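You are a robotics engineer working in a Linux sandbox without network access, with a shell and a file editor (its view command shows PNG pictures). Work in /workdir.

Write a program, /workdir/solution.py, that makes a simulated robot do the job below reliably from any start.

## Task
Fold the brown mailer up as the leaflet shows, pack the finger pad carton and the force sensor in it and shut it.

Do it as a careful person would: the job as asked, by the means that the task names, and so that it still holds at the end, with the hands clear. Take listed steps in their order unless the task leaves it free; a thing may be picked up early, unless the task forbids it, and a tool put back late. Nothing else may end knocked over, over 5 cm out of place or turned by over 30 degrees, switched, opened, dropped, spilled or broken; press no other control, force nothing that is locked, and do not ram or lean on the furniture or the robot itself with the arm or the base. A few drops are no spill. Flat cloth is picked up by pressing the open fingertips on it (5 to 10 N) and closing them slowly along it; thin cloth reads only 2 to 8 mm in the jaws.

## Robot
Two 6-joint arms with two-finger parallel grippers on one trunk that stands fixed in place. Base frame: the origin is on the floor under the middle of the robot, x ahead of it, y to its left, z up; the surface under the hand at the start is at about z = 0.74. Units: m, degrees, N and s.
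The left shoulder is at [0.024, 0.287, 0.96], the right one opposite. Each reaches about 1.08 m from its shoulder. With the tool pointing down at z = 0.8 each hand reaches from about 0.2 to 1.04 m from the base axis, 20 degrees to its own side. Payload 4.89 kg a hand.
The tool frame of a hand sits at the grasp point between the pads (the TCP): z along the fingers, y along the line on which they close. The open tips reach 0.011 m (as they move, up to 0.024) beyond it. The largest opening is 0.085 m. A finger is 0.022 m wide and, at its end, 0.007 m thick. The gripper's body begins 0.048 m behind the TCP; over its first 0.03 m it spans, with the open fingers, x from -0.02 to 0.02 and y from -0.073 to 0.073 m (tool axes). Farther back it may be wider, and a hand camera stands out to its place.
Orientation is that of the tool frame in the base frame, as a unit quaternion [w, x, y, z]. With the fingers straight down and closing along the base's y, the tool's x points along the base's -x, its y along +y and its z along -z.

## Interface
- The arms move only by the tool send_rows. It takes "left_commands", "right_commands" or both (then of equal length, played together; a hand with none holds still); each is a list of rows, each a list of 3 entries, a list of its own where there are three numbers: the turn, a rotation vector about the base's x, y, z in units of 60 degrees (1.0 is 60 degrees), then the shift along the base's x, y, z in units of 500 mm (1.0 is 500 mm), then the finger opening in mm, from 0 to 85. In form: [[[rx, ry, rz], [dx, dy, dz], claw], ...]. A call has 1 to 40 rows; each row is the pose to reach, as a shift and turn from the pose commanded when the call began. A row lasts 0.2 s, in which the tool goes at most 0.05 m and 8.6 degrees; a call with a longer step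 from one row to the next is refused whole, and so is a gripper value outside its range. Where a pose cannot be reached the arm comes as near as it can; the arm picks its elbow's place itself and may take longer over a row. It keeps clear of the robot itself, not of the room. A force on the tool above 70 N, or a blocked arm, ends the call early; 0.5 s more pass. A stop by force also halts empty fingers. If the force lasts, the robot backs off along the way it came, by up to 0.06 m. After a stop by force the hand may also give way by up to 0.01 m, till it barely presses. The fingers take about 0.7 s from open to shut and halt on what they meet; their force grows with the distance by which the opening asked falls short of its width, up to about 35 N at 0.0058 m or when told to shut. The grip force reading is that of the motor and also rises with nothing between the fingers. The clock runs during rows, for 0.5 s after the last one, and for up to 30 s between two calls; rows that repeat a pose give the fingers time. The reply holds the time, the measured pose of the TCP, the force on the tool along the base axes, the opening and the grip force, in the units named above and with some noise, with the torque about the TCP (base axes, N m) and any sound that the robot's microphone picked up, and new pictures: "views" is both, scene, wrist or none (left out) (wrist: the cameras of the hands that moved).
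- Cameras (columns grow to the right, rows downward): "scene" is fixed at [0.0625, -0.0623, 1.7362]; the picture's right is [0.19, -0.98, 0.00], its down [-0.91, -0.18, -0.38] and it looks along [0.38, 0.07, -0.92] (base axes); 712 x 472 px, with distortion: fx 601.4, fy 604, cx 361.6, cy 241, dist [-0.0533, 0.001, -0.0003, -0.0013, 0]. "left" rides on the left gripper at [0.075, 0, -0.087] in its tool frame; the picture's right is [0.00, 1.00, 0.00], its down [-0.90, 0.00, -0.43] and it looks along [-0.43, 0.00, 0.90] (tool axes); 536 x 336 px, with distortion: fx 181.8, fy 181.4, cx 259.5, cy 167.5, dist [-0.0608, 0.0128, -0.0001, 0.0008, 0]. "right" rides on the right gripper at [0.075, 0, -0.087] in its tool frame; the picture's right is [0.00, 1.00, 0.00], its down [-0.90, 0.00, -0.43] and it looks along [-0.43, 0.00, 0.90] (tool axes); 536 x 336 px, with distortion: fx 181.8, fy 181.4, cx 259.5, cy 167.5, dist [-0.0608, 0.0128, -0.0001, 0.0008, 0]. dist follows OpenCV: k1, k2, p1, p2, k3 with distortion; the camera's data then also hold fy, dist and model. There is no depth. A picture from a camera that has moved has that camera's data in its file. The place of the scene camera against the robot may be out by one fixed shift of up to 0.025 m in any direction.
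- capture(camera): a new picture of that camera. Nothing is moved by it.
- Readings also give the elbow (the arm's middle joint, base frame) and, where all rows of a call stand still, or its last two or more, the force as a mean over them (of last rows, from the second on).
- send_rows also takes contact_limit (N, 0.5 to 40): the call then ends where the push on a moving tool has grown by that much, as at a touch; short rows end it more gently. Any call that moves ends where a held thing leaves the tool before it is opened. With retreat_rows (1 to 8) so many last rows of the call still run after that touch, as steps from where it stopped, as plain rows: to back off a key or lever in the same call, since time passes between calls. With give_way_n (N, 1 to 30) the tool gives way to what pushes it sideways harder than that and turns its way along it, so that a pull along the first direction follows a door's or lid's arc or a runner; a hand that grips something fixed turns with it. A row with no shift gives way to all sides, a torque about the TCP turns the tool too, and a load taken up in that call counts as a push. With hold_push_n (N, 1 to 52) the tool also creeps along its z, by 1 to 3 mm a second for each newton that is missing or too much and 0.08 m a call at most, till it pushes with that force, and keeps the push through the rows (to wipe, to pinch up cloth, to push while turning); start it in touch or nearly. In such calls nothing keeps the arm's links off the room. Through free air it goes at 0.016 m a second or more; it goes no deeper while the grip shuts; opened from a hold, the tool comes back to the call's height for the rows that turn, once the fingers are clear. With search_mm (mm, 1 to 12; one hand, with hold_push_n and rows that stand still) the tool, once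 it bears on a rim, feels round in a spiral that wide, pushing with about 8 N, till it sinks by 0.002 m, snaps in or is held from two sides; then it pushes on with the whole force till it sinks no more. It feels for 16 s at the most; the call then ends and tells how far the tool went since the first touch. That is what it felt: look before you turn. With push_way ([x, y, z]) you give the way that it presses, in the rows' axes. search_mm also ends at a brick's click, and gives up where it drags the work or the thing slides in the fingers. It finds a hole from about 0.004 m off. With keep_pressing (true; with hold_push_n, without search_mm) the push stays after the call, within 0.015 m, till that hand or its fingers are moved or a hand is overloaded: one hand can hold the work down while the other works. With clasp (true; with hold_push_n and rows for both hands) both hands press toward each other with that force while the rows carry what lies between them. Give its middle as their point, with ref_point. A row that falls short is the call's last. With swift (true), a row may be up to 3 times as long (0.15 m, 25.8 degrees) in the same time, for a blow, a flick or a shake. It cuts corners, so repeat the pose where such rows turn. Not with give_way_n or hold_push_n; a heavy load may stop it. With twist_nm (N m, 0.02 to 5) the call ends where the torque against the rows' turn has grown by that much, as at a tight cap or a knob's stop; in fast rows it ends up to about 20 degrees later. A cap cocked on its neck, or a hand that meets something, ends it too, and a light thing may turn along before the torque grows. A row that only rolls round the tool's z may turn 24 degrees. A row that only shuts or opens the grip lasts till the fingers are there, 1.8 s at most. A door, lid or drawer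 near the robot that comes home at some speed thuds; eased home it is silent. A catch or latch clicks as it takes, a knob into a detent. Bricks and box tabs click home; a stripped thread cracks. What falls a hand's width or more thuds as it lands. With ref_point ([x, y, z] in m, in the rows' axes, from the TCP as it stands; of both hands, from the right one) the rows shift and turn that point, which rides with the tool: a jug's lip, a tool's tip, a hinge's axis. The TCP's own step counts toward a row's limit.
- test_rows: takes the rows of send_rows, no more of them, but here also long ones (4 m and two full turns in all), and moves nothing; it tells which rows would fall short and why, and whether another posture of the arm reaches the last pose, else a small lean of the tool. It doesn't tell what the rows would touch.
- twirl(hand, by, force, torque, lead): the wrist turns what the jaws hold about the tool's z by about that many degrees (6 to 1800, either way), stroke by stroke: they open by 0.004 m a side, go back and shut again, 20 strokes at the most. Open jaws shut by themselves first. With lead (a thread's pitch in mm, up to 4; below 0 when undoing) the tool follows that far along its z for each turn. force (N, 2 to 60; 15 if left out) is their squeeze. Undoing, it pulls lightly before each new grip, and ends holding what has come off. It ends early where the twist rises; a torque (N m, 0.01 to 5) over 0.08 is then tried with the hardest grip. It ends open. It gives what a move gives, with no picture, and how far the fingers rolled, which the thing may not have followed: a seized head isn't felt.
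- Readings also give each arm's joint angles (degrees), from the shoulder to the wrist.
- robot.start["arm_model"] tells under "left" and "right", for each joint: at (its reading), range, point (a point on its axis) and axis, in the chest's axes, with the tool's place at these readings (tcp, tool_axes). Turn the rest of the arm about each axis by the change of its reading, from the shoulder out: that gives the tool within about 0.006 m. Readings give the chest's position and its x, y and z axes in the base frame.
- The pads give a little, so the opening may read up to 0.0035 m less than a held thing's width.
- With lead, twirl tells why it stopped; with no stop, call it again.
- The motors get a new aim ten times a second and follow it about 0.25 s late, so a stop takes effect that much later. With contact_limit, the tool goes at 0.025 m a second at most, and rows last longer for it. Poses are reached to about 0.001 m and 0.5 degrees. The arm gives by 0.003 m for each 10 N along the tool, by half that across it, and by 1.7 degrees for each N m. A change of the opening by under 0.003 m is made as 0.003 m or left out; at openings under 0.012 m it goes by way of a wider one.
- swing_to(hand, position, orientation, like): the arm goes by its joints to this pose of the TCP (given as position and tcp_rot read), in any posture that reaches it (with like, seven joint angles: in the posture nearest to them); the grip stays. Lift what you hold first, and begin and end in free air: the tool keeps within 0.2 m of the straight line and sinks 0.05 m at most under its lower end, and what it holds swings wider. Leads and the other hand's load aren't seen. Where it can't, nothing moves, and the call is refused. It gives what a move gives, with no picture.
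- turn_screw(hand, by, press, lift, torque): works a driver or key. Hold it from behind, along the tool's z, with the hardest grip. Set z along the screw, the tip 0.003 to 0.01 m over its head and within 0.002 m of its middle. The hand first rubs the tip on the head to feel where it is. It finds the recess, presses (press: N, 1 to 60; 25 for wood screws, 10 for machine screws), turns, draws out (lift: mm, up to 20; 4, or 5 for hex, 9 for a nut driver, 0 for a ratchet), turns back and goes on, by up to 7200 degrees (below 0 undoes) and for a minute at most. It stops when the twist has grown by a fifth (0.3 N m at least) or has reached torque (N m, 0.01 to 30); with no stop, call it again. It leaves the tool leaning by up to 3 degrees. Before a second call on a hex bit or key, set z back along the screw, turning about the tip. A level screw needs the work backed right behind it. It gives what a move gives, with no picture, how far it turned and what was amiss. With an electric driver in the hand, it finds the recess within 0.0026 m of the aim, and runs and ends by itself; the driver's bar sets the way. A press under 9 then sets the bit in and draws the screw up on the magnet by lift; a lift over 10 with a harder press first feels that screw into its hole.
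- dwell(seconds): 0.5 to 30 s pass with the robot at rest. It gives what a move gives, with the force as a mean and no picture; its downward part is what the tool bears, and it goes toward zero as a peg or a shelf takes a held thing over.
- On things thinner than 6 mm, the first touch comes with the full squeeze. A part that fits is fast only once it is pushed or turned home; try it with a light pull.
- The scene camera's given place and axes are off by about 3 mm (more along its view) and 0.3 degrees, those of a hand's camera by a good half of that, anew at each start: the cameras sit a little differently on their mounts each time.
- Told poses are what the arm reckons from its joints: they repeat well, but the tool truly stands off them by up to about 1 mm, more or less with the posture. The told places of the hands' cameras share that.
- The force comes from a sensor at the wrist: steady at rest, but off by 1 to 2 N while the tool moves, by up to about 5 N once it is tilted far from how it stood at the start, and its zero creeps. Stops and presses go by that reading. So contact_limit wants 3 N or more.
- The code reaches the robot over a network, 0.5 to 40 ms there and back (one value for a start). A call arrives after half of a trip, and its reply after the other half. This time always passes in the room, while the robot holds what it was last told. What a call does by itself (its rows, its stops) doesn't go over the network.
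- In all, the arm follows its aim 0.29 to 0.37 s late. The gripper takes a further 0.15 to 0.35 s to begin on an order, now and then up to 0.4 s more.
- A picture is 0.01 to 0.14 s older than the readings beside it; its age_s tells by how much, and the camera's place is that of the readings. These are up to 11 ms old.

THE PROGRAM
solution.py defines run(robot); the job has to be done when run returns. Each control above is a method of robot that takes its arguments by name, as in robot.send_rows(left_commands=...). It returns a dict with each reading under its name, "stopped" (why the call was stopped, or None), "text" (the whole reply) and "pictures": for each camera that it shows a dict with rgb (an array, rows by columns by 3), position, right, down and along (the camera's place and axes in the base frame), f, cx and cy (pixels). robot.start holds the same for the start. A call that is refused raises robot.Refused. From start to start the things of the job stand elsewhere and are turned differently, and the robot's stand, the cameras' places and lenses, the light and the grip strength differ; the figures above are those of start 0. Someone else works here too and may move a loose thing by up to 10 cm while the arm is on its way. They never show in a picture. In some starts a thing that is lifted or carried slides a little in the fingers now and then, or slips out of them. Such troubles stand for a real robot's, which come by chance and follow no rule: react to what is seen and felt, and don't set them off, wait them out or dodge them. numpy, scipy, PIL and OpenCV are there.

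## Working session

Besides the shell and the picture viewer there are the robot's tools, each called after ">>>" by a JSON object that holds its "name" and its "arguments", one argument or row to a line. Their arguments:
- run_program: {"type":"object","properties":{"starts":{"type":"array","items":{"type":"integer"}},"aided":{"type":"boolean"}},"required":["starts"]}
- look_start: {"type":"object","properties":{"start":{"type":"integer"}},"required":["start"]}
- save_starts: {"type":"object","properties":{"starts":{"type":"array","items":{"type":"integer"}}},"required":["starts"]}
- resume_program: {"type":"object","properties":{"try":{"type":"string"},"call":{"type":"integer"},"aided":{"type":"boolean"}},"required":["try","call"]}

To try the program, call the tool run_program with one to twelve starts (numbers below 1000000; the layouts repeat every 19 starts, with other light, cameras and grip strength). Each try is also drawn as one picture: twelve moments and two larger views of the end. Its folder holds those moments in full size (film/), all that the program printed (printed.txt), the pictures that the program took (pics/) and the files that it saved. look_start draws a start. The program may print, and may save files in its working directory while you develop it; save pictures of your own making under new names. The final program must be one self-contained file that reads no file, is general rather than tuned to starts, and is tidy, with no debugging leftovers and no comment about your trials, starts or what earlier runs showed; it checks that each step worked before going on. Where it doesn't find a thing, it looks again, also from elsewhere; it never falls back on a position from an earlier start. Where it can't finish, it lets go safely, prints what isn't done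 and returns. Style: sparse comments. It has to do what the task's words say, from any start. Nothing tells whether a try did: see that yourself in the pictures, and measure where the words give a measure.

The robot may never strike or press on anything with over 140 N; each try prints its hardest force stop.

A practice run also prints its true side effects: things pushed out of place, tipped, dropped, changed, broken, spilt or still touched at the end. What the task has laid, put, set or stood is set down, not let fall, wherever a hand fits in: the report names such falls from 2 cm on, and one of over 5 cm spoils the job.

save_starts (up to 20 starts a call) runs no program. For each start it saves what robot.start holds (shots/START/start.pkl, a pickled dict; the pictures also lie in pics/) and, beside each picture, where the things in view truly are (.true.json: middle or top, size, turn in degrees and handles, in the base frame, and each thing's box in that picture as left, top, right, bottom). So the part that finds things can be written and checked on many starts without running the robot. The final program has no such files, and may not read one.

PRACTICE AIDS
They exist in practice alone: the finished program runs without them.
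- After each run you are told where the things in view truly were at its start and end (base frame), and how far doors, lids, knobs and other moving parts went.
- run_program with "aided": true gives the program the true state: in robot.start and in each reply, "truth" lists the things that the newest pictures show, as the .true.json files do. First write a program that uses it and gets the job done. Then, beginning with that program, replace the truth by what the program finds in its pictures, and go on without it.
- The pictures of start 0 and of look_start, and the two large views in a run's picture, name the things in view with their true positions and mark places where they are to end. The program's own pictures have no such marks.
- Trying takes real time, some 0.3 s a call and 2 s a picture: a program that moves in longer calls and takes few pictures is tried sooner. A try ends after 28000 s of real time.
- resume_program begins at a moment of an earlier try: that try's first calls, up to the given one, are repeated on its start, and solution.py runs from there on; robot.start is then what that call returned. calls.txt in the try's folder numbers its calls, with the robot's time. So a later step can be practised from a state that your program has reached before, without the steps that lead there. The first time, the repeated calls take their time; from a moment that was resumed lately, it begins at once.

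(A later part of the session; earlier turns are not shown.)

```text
truly, at the end (base frame, m): brown mailer right wall top middle [0.402, -0.093, 0.804], turned to 93.4 degrees (shut 90.0, open 0.0); brown mailer left wall top middle [0.407, 0.087, 0.804], turned to 94.2 degrees (shut 90.0, open 0.0); brown mailer right outer wall middle [0.402, -0.097, 0.773], turned to 89.6 degrees (shut 90.0, open 0.0); brown mailer left outer wall middle [0.407, 0.09, 0.773], turned to 89.6 degrees (shut 90.0, open 0.0); brown mailer right lid wing middle [0.404, -0.085, 0.78], turned to 90.8 degrees (shut 90.0, open 0.0); brown mailer right inner wall middle [0.402, -0.089, 0.773], turned to 86.0 degrees (shut 90.0, open 0.0); brown mailer left lid wing middle [0.409, 0.078, 0.78], turned to 91.9 degrees (shut 90.0, open 0.0); brown mailer left inner wall middle [0.407, 0.083, 0.773], turned to 85.1 degrees (shut 90.0, open 0.0); brown mailer lid middle [0.405, -0.003, 0.802], turned to 91.5 degrees (shut 90.0, open 0.0); brown mailer front wall middle [0.358, -0.002, 0.773], turned to 89.2 degrees (shut 90.0, open 0.0); brown mailer back wall middle [0.45, -0.004, 0.773], turned to 91.2 degrees (shut 90.0, open 0.0)
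truly, parts that move: brown mailer left inner wall turns from 90 (shut) to 0 (open) degrees: -0 at the start, -4.2 to 110 on the way, 85.1 at the end; brown mailer left wall top turns from 90 (shut) to 0 (open) degrees: -0 at the start, -3.8 to 94.4 on the way, 94.2 at the end; brown mailer right lid wing turns from 90 (shut) to 0 (open) degrees: 0 at the start, 0 to 155.6 on the way, 90.8 at the end; brown mailer right back ear turns from 90 (shut) to 0 (open) degrees: 0 at the start, -4.6 to 148.1 on the way, 89.4 at the end; brown mailer right inner wall turns from 90 (shut) to 0 (open) degrees: -0 at the start, -0 to 108.4 on the way, 86 at the end; brown mailer right wall top turns from 90 (shut) to 0 (open) degrees: -0 at the start, -1.5 to 98.2 on the way, 93.4 at the end; brown mailer right outer wall turns from 90 (shut) to 0 (open) degrees: -0 at the start, -0.6 to 90.4 on the way, 89.6 at the end; brown mailer left outer wall turns from 90 (shut) to 0 (open) degrees: -0 at the start, -2.4 to 90.4 on the way, 89.6 at the end
The mailer is folded, packed and shut.

start 130: the program ran to its end; ended at 680 s after 339 calls; force stops 0; side effects: none; picture: runs/067_start130/film.png
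truly, at the start (base frame, m): brown mailer middle [0.418, -0.077, 0.741], turned -128.0 degrees; finger pad carton middle [0.437, -0.371, 0.749], turned -172.0 degrees; brown mailer inside top [0.422, -0.08, 0.743], turned -128.0 degrees; force sensor middle [0.524, 0.235, 0.749], turned 82.0 degrees; brown mailer right lid wing middle [0.476, -0.254, 0.741], turned to 0.0 degrees (shut 90.0, open 0.0); brown mailer tuck flap middle [0.598, -0.216, 0.741], turned to -0.0 degrees (shut 90.0, open 0.0); brown mailer right back ear middle [0.412, -0.211, 0.741], turned to 0.0 degrees (shut 90.0, open 0.0); brown mailer lid middle [0.541, -0.172, 0.741], turned to -0.0 degrees (shut 90.0, open 0.0); brown mailer left inner wall middle [0.537, 0.076, 0.741], turned to -0.0 degrees (shut 90.0, open 0.0); brown mailer left wall top middle [0.516, 0.049, 0.741], turned to -0.0 degrees (shut 90.0, open 0.0); brown mailer left outer wall middle [0.495, 0.022, 0.741], turned to -0.0 degrees (shut 90.0, open 0.0); brown mailer back wall middle [0.48, -0.125, 0.741], turned to -0.0 degrees (shut 90.0, open 0.0); brown mailer left front ear middle [0.425, 0.056, 0.741], turned to -0.0 degrees (shut 90.0, open 0.0); brown mailer left back ear middle [0.546, -0.037, 0.741], turned to 0.0 degrees (shut 90.0, open 0.0); brown mailer right outer wall middle [0.342, -0.176, 0.741], turned to -0.0 degrees (shut 90.0, open 0.0); brown mailer right wall top middle [0.321, -0.204, 0.741], turned to -0.0 degrees (shut 90.0, open 0.0)
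truly, at the end (base frame, m): brown mailer left wall top middle [0.416, 0.085, 0.804], turned to 93.9 degrees (shut 90.0, open 0.0); brown mailer right wall top middle [0.399, -0.094, 0.804], turned to 92.8 degrees (shut 90.0, open 0.0); brown mailer left outer wall middle [0.416, 0.088, 0.773], turned to 89.6 degrees (shut 90.0, open 0.0); brown mailer right outer wall middle [0.399, -0.098, 0.773], turned to 89.6 degrees (shut 90.0, open 0.0); brown mailer left lid wing middle [0.417, 0.076, 0.78], turned to 92.1 degrees (shut 90.0, open 0.0); brown mailer right lid wing middle [0.402, -0.087, 0.78], turned to 89.2 degrees (shut 90.0, open 0.0); brown mailer left inner wall middle [0.415, 0.081, 0.773], turned to 85.4 degrees (shut 90.0, open 0.0); brown mailer right inner wall middle [0.399, -0.091, 0.774], turned to 86.6 degrees (shut 90.0, open 0.0); brown mailer lid middle [0.408, -0.005, 0.802], turned to 91.5 degrees (shut 90.0, open 0.0); brown mailer tuck flap middle [0.364, -0.001, 0.772], turned to 88.1 degrees (shut 90.0, open 0.0); brown mailer front wall middle [0.361, 0.0, 0.773], turned to 89.2 degrees (shut 90.0, open 0.0); brown mailer back wall middle [0.453, -0.009, 0.773], turned to 91.2 degrees (shut 90.0, open 0.0)
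truly, parts that move: brown mailer right lid wing turns from 90 (shut) to 0 (open) degrees: 0 at the start, 0 to 155.4 on the way, 89.2 at the end; brown mailer tuck flap turns from 90 (shut) to 0 (open) degrees: -0 at the start, -0 to 107.1 on the way, 88.1 at the end; brown mailer right back ear turns from 90 (shut) to 0 (open) degrees: 0 at the start, -4.6 to 146.5 on the way, 89.4 at the end; brown mailer lid turns from 90 (shut) to 0 (open) degrees: -0 at the start, -0.7 to 91.5 on the way, 91.5 at the end; brown mailer left inner wall turns from 90 (shut) to 0 (open) degrees: -0 at the start, -5.1 to 110.6 on the way, 85.4 at the end; brown mailer left wall top turns from 90 (shut) to 0 (open) degrees: -0 at the start, -4.7 to 95.8 on the way, 93.9 at the end; brown mailer left outer wall turns from 90 (shut) to 0 (open) degrees: -0 at the start, -3.3 to 90.4 on the way, 89.6 at the end; brown mailer back wall turns from 90 (shut) to 0 (open) degrees: -0 at the start, -1.1 to 91.2 on the way, 91.2 at the end
The mailer is folded, packed and shut.

start 131: the program ran to its end; ended at 695 s after 338 calls; force stops 0; side effects: none; picture: runs/067_start131/film.png
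truly, at the start (base frame, m): brown mailer middle [0.496, -0.086, 0.741], turned -136.0 degrees; finger pad carton middle [0.345, -0.324, 0.749], turned 14.0 degrees; brown mailer inside top [0.499, -0.089, 0.743], turned -136.0 degrees; force sensor middle [0.391, 0.266, 0.749], turned -115.0 degrees; brown mailer right lid wing middle [0.527, -0.27, 0.741], turned to 0.0 degrees (shut 90.0, open 0.0); brown mailer right back ear middle [0.469, -0.217, 0.741], turned to 0.0 degrees (shut 90.0, open 0.0); brown mailer lid middle [0.603, -0.198, 0.741], turned to -0.0 degrees (shut 90.0, open 0.0); brown mailer tuck flap middle [0.653, -0.25, 0.741], turned to -0.0 degrees (shut 90.0, open 0.0); brown mailer right wall top middle [0.38, -0.197, 0.741], turned to -0.0 degrees (shut 90.0, open 0.0); brown mailer back wall middle [0.55, -0.143, 0.741], turned to -0.0 degrees (shut 90.0, open 0.0); brown mailer right outer wall middle [0.406, -0.173, 0.741], turned to -0.0 degrees (shut 90.0, open 0.0); brown mailer right inner wall middle [0.356, -0.22, 0.741], turned to -0.0 degrees (shut 90.0, open 0.0); brown mailer left inner wall middle [0.636, 0.048, 0.741], turned to -0.0 degrees (shut 90.0, open 0.0); brown mailer left front ear middle [0.523, 0.045, 0.741], turned to -0.0 degrees (shut 90.0, open 0.0); brown mailer left wall top middle [0.611, 0.024, 0.741], turned to -0.0 degrees (shut 90.0, open 0.0); brown mailer left lid wing middle [0.678, -0.125, 0.741], turned to 0.0 degrees (shut 90.0, open 0.0)
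truly, at the end (base frame, m): brown mailer left wall top middle [0.42, 0.087, 0.804], turned to 93.8 degrees (shut 90.0, open 0.0); brown mailer right wall top middle [0.415, -0.093, 0.804], turned to 93.3 degrees (shut 90.0, open 0.0); brown mailer left outer wall middle [0.42, 0.09, 0.773], turned to 89.6 degrees (shut 90.0, open 0.0); brown mailer right outer wall middle [0.414, -0.097, 0.773], turned to 89.6 degrees (shut 90.0, open 0.0); brown mailer right lid wing middle [0.417, -0.085, 0.78], turned to 90.5 degrees (shut 90.0, open 0.0); brown mailer left lid wing middle [0.422, 0.078, 0.78], turned to 91.1 degrees (shut 90.0, open 0.0); brown mailer left inner wall middle [0.42, 0.083, 0.773], turned to 85.5 degrees (shut 90.0, open 0.0); brown mailer right inner wall middle [0.415, -0.09, 0.773], turned to 86.0 degrees (shut 90.0, open 0.0); brown mailer lid middle [0.418, -0.003, 0.802], turned to 91.5 degrees (shut 90.0, open 0.0); brown mailer front wall middle [0.37, -0.002, 0.773], turned to 89.2 degrees (shut 90.0, open 0.0); brown mailer back wall middle [0.463, -0.005, 0.773], turned to 91.2 degrees (shut 90.0, open 0.0)
truly, parts that move: brown mailer right lid wing turns from 90 (shut) to 0 (open) degrees: 0 at the start, 0 to 154.9 on the way, 90.5 at the end; brown mailer right back ear turns from 90 (shut) to 0 (open) degrees: 0 at the start, -4.5 to 145.5 on the way, 89.4 at the end; brown mailer lid turns from 90 (shut) to 0 (open) degrees: -0 at the start, -1.2 to 91.5 on the way, 91.5 at the end; brown mailer tuck flap turns from 90 (shut) to 0 (open) degrees: -0 at the start, -0 to 107.1 on the way, 88.1 at the end; brown mailer right wall top turns from 90 (shut) to 0 (open) degrees: -0 at the start, -1.4 to 94.1 on the way, 93.3 at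 the end; brown mailer back wall turns from 90 (shut) to 0 (open) degrees: -0 at the start, -0.7 to 91.2 on the way, 91.2 at the end; brown mailer right outer wall turns from 90 (shut) to 0 (open) degrees: -0 at the start, -0.4 to 90.5 on the way, 89.6 at the end; brown mailer right inner wall turns from 90 (shut) to 0 (open) degrees: -0 at the start, -0 to 109.9 on the way, 86 at the end
The mailer is folded, packed and shut.

start 132: the program ran to its end; ended at 653 s after 314 calls; force stops 0; side effects: none; picture: runs/067_start132/film.png
truly, at the start (base frame, m): brown mailer middle [0.543, -0.007, 0.741], turned -134.0 degrees; finger pad carton middle [0.59, -0.306, 0.749], turned 15.0 degrees; brown mailer inside top [0.546, -0.009, 0.743], turned -134.0 degrees; force sensor middle [0.545, 0.309, 0.749], turned -125.0 degrees; brown mailer left front ear middle [0.565, 0.126, 0.741], turned to -0.0 degrees (shut 90.0, open 0.0); brown mailer left wall top middle [0.654, 0.108, 0.741], turned to -0.0 degrees (shut 90.0, open 0.0); brown mailer left inner wall middle [0.678, 0.132, 0.741], turned to -0.0 degrees (shut 90.0, open 0.0); brown mailer left outer wall middle [0.63, 0.083, 0.741], turned to -0.0 degrees (shut 90.0, open 0.0); brown mailer front wall middle [0.487, 0.048, 0.741], turned to 0.0 degrees (shut 90.0, open 0.0); brown mailer right lid wing middle [0.58, -0.189, 0.741], turned to 0.0 degrees (shut 90.0, open 0.0); brown mailer left back ear middle [0.674, 0.019, 0.741], turned to 0.0 degrees (shut 90.0, open 0.0); brown mailer right back ear middle [0.521, -0.139, 0.741], turned to 0.0 degrees (shut 90.0, open 0.0); brown mailer right inner wall middle [0.408, -0.146, 0.741], turned to -0.0 degrees (shut 90.0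, open 0.0); brown mailer right wall top middle [0.431, -0.121, 0.741], turned to -0.0 degrees (shut 90.0, open 0.0); brown mailer right outer wall middle [0.456, -0.096, 0.741], turned to -0.0 degrees (shut 90.0, open 0.0); brown mailer lid middle [0.654, -0.114, 0.741], turned to -0.0 degrees (shut 90.0, open 0.0)
truly, at the end (base frame, m): brown mailer right wall top middle [0.452, -0.09, 0.804], turned to 93.1 degrees (shut 90.0, open 0.0); brown mailer left wall top middle [0.466, 0.09, 0.804], turned to 93.8 degrees (shut 90.0, open 0.0); brown mailer right outer wall middle [0.452, -0.094, 0.773], turned to 89.6 degrees (shut 90.0, open 0.0); brown mailer left outer wall middle [0.466, 0.093, 0.773], turned to 89.6 degrees (shut 90.0, open 0.0); brown mailer right lid wing middle [0.455, -0.082, 0.78], turned to 90.3 degrees (shut 90.0, open 0.0); brown mailer left lid wing middle [0.468, 0.08, 0.78], turned to 91.9 degrees (shut 90.0, open 0.0); brown mailer right inner wall middle [0.452, -0.087, 0.773], turned to 86.3 degrees (shut 90.0, open 0.0); brown mailer left inner wall middle [0.466, 0.086, 0.773], turned to 85.6 degrees (shut 90.0, open 0.0); brown mailer lid middle [0.459, 0.0, 0.802], turned to 91.5 degrees (shut 90.0, open 0.0); brown mailer front wall middle [0.412, 0.003, 0.773], turned to 89.2 degrees (shut 90.0, open 0.0); brown mailer tuck flap middle [0.415, 0.003, 0.772], turned to 88.1 degrees (shut 90.0, open 0.0); brown mailer back wall middle [0.505, -0.004, 0.773], turned to 91.2 degrees (shut 90.0, open 0.0)
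truly, parts that move: brown mailer left front ear turns from 90 (shut) to 0 (open) degrees: -0 at the start, -6.1 to 158.6 on the way, 89.4 at the end; brown mailer left wall top turns from 90 (shut) to 0 (open) degrees: -0 at the start, -5.5 to 94.1 on the way, 93.8 at the end; brown mailer left inner wall turns from 90 (shut) to 0 (open) degrees: -0 at the start, -5.9 to 109.1 on the way, 85.6 at the end; brown mailer left outer wall turns from 90 (shut) to 0 (open) degrees: -0 at the start, -3.9 to 90.4 on the way, 89.6 at the end; brown mailer front wall turns from 90 (shut) to 0 (open) degrees: 0 at the start, 0 to 139 on the way, 89.2 at the end; brown mailer right lid wing turns from 90 (shut) to 0 (open) degrees: 0 at the start, 0 to 154.7 on the way, 90.3 at the end; brown mailer left back ear turns from 90 (shut) to 0 (open) degrees: 0 at the start, -4.4 to 147.7 on the way, 89.4 at the end; brown mailer right back ear turns from 90 (shut) to 0 (open) degrees: 0 at the start, -4.4 to 147.8 on the way, 89.4 at the end
The mailer is folded, packed and shut.

start 133: the program ran to its end; ended at 702 s after 346 calls; force stops 0; side effects: none; picture: runs/067_start133/film.png
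truly, at the start (base frame, m): brown mailer middle [0.385, -0.017, 0.741], turned -104.0 degrees; finger pad carton middle [0.449, -0.263, 0.749], turned -13.0 degrees; brown mailer inside top [0.389, -0.018, 0.743], turned -104.0 degrees; force sensor middle [0.269, 0.245, 0.749], turned 85.0 degrees; brown mailer right lid wing middle [0.509, -0.155, 0.741], turned to 0.0 degrees (shut 90.0, open 0.0); brown mailer tuck flap middle [0.606, -0.07, 0.741], turned to -0.0 degrees (shut 90.0, open 0.0); brown mailer left inner wall middle [0.43, 0.172, 0.741], turned to -0.0 degrees (shut 90.0, open 0.0); brown mailer left wall top middle [0.422, 0.139, 0.741], turned to -0.0 degrees (shut 90.0, open 0.0); brown mailer left back ear middle [0.485, 0.072, 0.741], turned to 0.0 degrees (shut 90.0, open 0.0); brown mailer lid middle [0.535, -0.053, 0.741], turned to -0.0 degrees (shut 90.0, open 0.0); brown mailer right back ear middle [0.433, -0.142, 0.741], turned to 0.0 degrees (shut 90.0, open 0.0); brown mailer left outer wall middle [0.414, 0.105, 0.741], turned to -0.0 degrees (shut 90.0, open 0.0); brown mailer left lid wing middle [0.559, 0.049, 0.741], turned to 0.0 degrees (shut 90.0, open 0.0); brown mailer left front ear middle [0.336, 0.108, 0.741], turned to -0.0 degrees (shut 90.0, open 0.0); leaflet middle [0.805, 0.055, 0.873], turned -94.0 degrees; brown mailer back wall middle [0.461, -0.035, 0.741], turned to -0.0 degrees (shut 90.0, open 0.0)
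truly, at the end (base frame, m): brown mailer right wall top middle [0.423, -0.093, 0.804], turned to 93.5 degrees (shut 90.0, open 0.0); brown mailer left wall top middle [0.426, 0.087, 0.804], turned to 94.1 degrees (shut 90.0, open 0.0); brown mailer right outer wall middle [0.423, -0.096, 0.773], turned to 89.6 degrees (shut 90.0, open 0.0); brown mailer left outer wall middle [0.426, 0.091, 0.773], turned to 89.6 degrees (shut 90.0, open 0.0); brown mailer right lid wing middle [0.425, -0.084, 0.78], turned to 91.6 degrees (shut 90.0, open 0.0); brown mailer right inner wall middle [0.423, -0.089, 0.773], turned to 85.8 degrees (shut 90.0, open 0.0); brown mailer left lid wing middle [0.428, 0.079, 0.78], turned to 91.2 degrees (shut 90.0, open 0.0); brown mailer left inner wall middle [0.426, 0.083, 0.773], turned to 85.3 degrees (shut 90.0, open 0.0); brown mailer lid middle [0.425, -0.003, 0.802], turned to 91.5 degrees (shut 90.0, open 0.0); brown mailer tuck flap middle [0.381, -0.002, 0.772], turned to 88.1 degrees (shut 90.0, open 0.0); brown mailer front wall middle [0.378, -0.002, 0.773], turned to 89.2 degrees (shut 90.0, open 0.0); brown mailer back wall middle [0.47, -0.004, 0.773], turned to 91.2 degrees (shut 90.0, open 0.0); leaflet middle [0.805, 0.055, 0.873], turned -94.0 degrees
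truly, parts that move: brown mailer right lid wing turns from 90 (shut) to 0 (open) degrees: 0 at the start, 0 to 157.6 on the way, 91.6 at the end; brown mailer tuck flap turns from 90 (shut) to 0 (open) degrees: -0 at the start, -0 to 112.4 on the way, 88.1 at the end; brown mailer left inner wall turns from 90 (shut) to 0 (open) degrees: -0 at the start, -5 to 110 on the way, 85.3 at the end; brown mailer left wall top turns from 90 (shut) to 0 (open) degrees: -0 at the start, -4.6 to 94.4 on the way, 94.1 at the end; brown mailer left back ear turns from 90 (shut) to 0 (open) degrees: 0 at the start, -4.5 to 145.7 on the way, 89.4 at the end; brown mailer lid turns from 90 (shut) to 0 (open) degrees: -0 at the start, -1.6 to 91.5 on the way, 91.5 at the end; brown mailer right back ear turns from 90 (shut) to 0 (open) degrees: 0 at the start, -4.5 to 145.9 on the way, 89.4 at the end; brown mailer left outer wall turns from 90 (shut) to 0 (open) degrees: -0 at the start, -3.5 to 90.4 on the way, 89.6 at the end
The mailer is folded, packed and shut.

start 134: the program ran to its end; ended at 686 s after 341 calls; force stops 0; side effects: none; picture: runs/067_start134/film.png
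truly, at the start (base frame, m): brown mailer middle [0.435, 0.168, 0.741], turned -53.0 degrees; finger pad carton middle [0.466, -0.112, 0.749], turned 170.0 degrees; brown mailer inside top [0.438, 0.17, 0.743], turned -53.0 degrees; force sensor middle [0.541, 0.466, 0.749], turned -179.0 degrees; brown mailer left lid wing middle [0.495, 0.343, 0.741], turned to 0.0 degrees (shut 90.0, open 0.0); brown mailer left back ear middle [0.43, 0.302, 0.741], turned to 0.0 degrees (shut 90.0, open 0.0); brown mailer tuck flap middle [0.617, 0.303, 0.741], turned to -0.0 degrees (shut 90.0, open 0.0); brown mailer lid middle [0.559, 0.26, 0.741], turned to -0.0 degrees (shut 90.0, open 0.0); brown mailer left inner wall middle [0.319, 0.323, 0.741], turned to -0.0 degrees (shut 90.0, open 0.0); brown mailer left wall top middle [0.339, 0.296, 0.741], turned to -0.0 degrees (shut 90.0, open 0.0); brown mailer left outer wall middle [0.36, 0.268, 0.741], turned to -0.0 degrees (shut 90.0, open 0.0); brown mailer back wall middle [0.497, 0.214, 0.741], turned to -0.0 degrees (shut 90.0, open 0.0); brown mailer right inner wall middle [0.55, 0.012, 0.741], turned to -0.0 degrees (shut 90.0, open 0.0); brown mailer right wall top middle [0.53, 0.039, 0.741], turned to -0.0 degrees (shut 90.0, open 0.0); brown mailer right outer wall middle [0.509, 0.067, 0.741], turned to -0.0 degrees (shut 90.0, open 0.0); brown mailer right front ear middle [0.439, 0.034, 0.741], turned to -0.0 degrees (shut 90.0, open 0.0)
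truly, at the end (base frame, m): brown mailer middle [0.415, -0.004, 0.741], turned -89.0 degrees; brown mailer right wall top middle [0.416, -0.094, 0.804], turned to 93.5 degrees (shut 90.0, open 0.0); brown mailer left wall top middle [0.415, 0.086, 0.804], turned to 94.1 degrees (shut 90.0, open 0.0); brown mailer right outer wall middle [0.416, -0.097, 0.773], turned to 89.6 degrees (shut 90.0, open 0.0); brown mailer left outer wall middle [0.414, 0.09, 0.773], turned to 89.6 degrees (shut 90.0, open 0.0); brown mailer right lid wing middle [0.418, -0.085, 0.78], turned to 91.3 degrees (shut 90.0, open 0.0); brown mailer right inner wall middle [0.416, -0.09, 0.773], turned to 85.9 degrees (shut 90.0, open 0.0); brown mailer left lid wing middle [0.417, 0.078, 0.78], turned to 91.0 degrees (shut 90.0, open 0.0); brown mailer left inner wall middle [0.415, 0.082, 0.773], turned to 85.2 degrees (shut 90.0, open 0.0); brown mailer lid middle [0.416, -0.004, 0.802], turned to 91.5 degrees (shut 90.0, open 0.0); brown mailer tuck flap middle [0.371, -0.004, 0.772], turned to 88.1 degrees (shut 90.0, open 0.0); brown mailer front wall middle [0.368, -0.004, 0.773], turned to 89.2 degrees (shut 90.0, open 0.0); brown mailer back wall middle [0.461, -0.003, 0.773], turned to 91.2 degrees (shut 90.0, open 0.0)
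truly, parts that move: brown mailer left lid wing turns from 90 (shut) to 0 (open) degrees: 0 at the start, 0 to 155.8 on the way, 91 at the end; brown mailer left back ear turns from 90 (shut) to 0 (open) degrees: 0 at the start, -1.1 to 146.6 on the way, 89.4 at the end; brown mailer tuck flap turns from 90 (shut) to 0 (open) degrees: -0 at the start, -0 to 106.8 on the way, 88.1 at the end; brown mailer lid turns from 90 (shut) to 0 (open) degrees: -0 at the start, -1.4 to 91.5 on the way, 91.5 at the end; brown mailer left inner wall turns from 90 (shut) to 0 (open) degrees: -0 at the start, -3.7 to 109.4 on the way, 85.2 at the end; brown mailer left wall top turns from 90 (shut) to 0 (open) degrees: -0 at the start, -2.7 to 98.1 on the way, 94.1 at the end; brown mailer left outer wall turns from 90 (shut) to 0 (open) degrees: -0 at the start, -2.7 to 90.4 on the way, 89.6 at the end; brown mailer back wall turns from 90 (shut) to 0 (open) degrees: -0 at the start, -0.7 to 137.8 on the way, 91.2 at the end
The mailer is folded, packed and shut.

start 135: the program ran to its end; ended at 681 s after 336 calls; force stops 0; side effects: none; picture: runs/067_start135/film.png
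truly, at the start (base frame, m): brown mailer middle [0.443, 0.109, 0.741], turned -108.0 degrees; finger pad carton middle [0.451, -0.216, 0.749], turned -5.0 degrees; brown mailer inside top [0.447, 0.108, 0.743], turned -108.0 degrees; force sensor middle [0.448, 0.352, 0.749], turned -107.0 degrees; brown mailer left inner wall middle [0.504, 0.293, 0.741], turned to -0.0 degrees (shut 90.0, open 0.0); brown mailer left wall top middle [0.494, 0.261, 0.741], turned to -0.0 degrees (shut 90.0, open 0.0); brown mailer right lid wing middle [0.557, -0.039, 0.741], turned to 0.0 degrees (shut 90.0, open 0.0); brown mailer right back ear middle [0.481, -0.02, 0.741], turned to 0.0 degrees (shut 90.0, open 0.0); brown mailer left outer wall middle [0.483, 0.228, 0.741], turned to -0.0 degrees (shut 90.0, open 0.0); brown mailer left back ear middle [0.551, 0.19, 0.741], turned to 0.0 degrees (shut 90.0, open 0.0); pen pot middle [0.848, 0.63, 0.789], turned -90.0 degrees; brown mailer lid middle [0.59, 0.061, 0.741], turned to -0.0 degrees (shut 90.0, open 0.0); brown mailer left lid wing middle [0.622, 0.16, 0.741], turned to 0.0 degrees (shut 90.0, open 0.0); brown mailer tuck flap middle [0.659, 0.038, 0.741], turned to -0.0 degrees (shut 90.0, open 0.0); brown mailer right wall top middle [0.393, -0.043, 0.741], turned to -0.0 degrees (shut 90.0, open 0.0); brown mailer right outer wall middle [0.404, -0.01, 0.741], turned to -0.0 degrees (shut 90.0, open 0.0)
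truly, at the end (base frame, m): brown mailer left wall top middle [0.421, 0.089, 0.804], turned to 94.1 degrees (shut 90.0, open 0.0); brown mailer right wall top middle [0.418, -0.092, 0.804], turned to 93.2 degrees (shut 90.0, open 0.0); brown mailer left outer wall middle [0.422, 0.092, 0.773], turned to 89.6 degrees (shut 90.0, open 0.0); brown mailer right outer wall middle [0.418, -0.095, 0.773], turned to 89.6 degrees (shut 90.0, open 0.0); brown mailer left lid wing middle [0.423, 0.08, 0.78], turned to 91.4 degrees (shut 90.0, open 0.0); brown mailer left inner wall middle [0.421, 0.085, 0.773], turned to 85.2 degrees (shut 90.0, open 0.0); brown mailer right lid wing middle [0.42, -0.083, 0.78], turned to 91.2 degrees (shut 90.0, open 0.0); brown mailer right inner wall middle [0.418, -0.088, 0.773], turned to 86.1 degrees (shut 90.0, open 0.0); brown mailer lid middle [0.42, -0.002, 0.802], turned to 91.5 degrees (shut 90.0, open 0.0); brown mailer tuck flap middle [0.376, -0.001, 0.772], turned to 88.1 degrees (shut 90.0, open 0.0); brown mailer front wall middle [0.373, -0.001, 0.773], turned to 89.2 degrees (shut 90.0, open 0.0); brown mailer back wall middle [0.465, -0.002, 0.773], turned to 91.2 degrees (shut 90.0, open 0.0)
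truly, parts that move: brown mailer left inner wall turns from 90 (shut) to 0 (open) degrees: -0 at the start, -6 to 110.1 on the way, 85.2 at the end; brown mailer left wall top turns from 90 (shut) to 0 (open) degrees: -0 at the start, -5.6 to 94.5 on the way, 94.1 at the end; brown mailer right lid wing turns from 90 (shut) to 0 (open) degrees: 0 at the start, 0 to 156.4 on the way, 91.2 at the end; brown mailer right back ear turns from 90 (shut) to 0 (open) degrees: 0 at the start, -4.3 to 147.6 on the way, 89.4 at the end; brown mailer left outer wall turns from 90 (shut) to 0 (open) degrees: -0 at the start, -2.9 to 90.4 on the way, 89.6 at the end; brown mailer left back ear turns from 90 (shut) to 0 (open) degrees: 0 at the start, -4.3 to 148.7 on the way, 89.4 at the end; brown mailer lid turns from 90 (shut) to 0 (open) degrees: -0 at the start, -1.9 to 91.5 on the way, 91.5 at the end; brown mailer left lid wing turns from 90 (shut) to 0 (open) degrees: 0 at the start, 0 to 157.4 on the way, 91.4 at the end
The mailer is folded, packed and shut.
```

```bash
cd /workdir && cmp solution.py final_b.py && cmp solution.py runs/067_start135/solution.py && python3 - <<'E'
from PIL import Image, ImageDraw
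import glob
W = Image.new('RGB', (1680, 880))
for k, d in enumerate(sorted(glob.glob('runs/067_start*'))):
    a = Image.open(sorted(glob.glob(d + '/pics/*_left.png'))[-5]).crop((140, 50, 400, 260)).resize((272, 220))
    b = Image.open(sorted(glob.glob(d + '/film/*.png'))[-1]).crop((170, 80, 540, 370)).resize((281, 220))
    x, y = 560 * (k % 3), 220 * (k // 3)
    W.paste(a, (x, y)); W.paste(b, (x + 274, y)); ImageDraw.Draw(W).text((x + 4, y + 4), d[-3:], fill=(255, 0, 0))
W.save('v/final.png')
E
```

```text
(no output)
```

View /workdir/v/final.png

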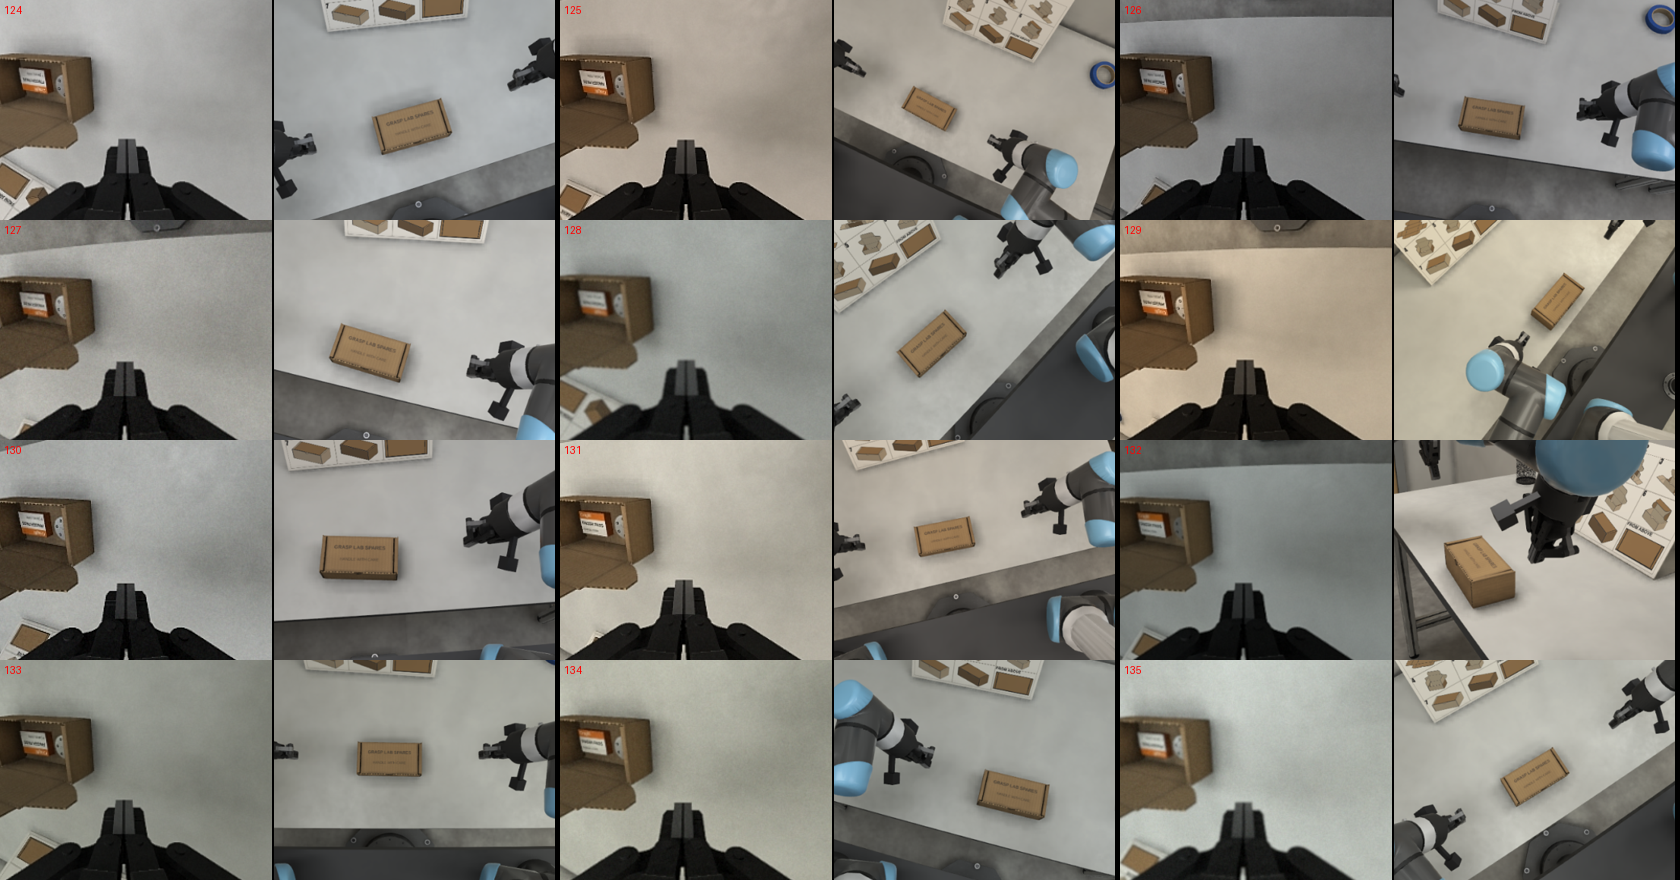

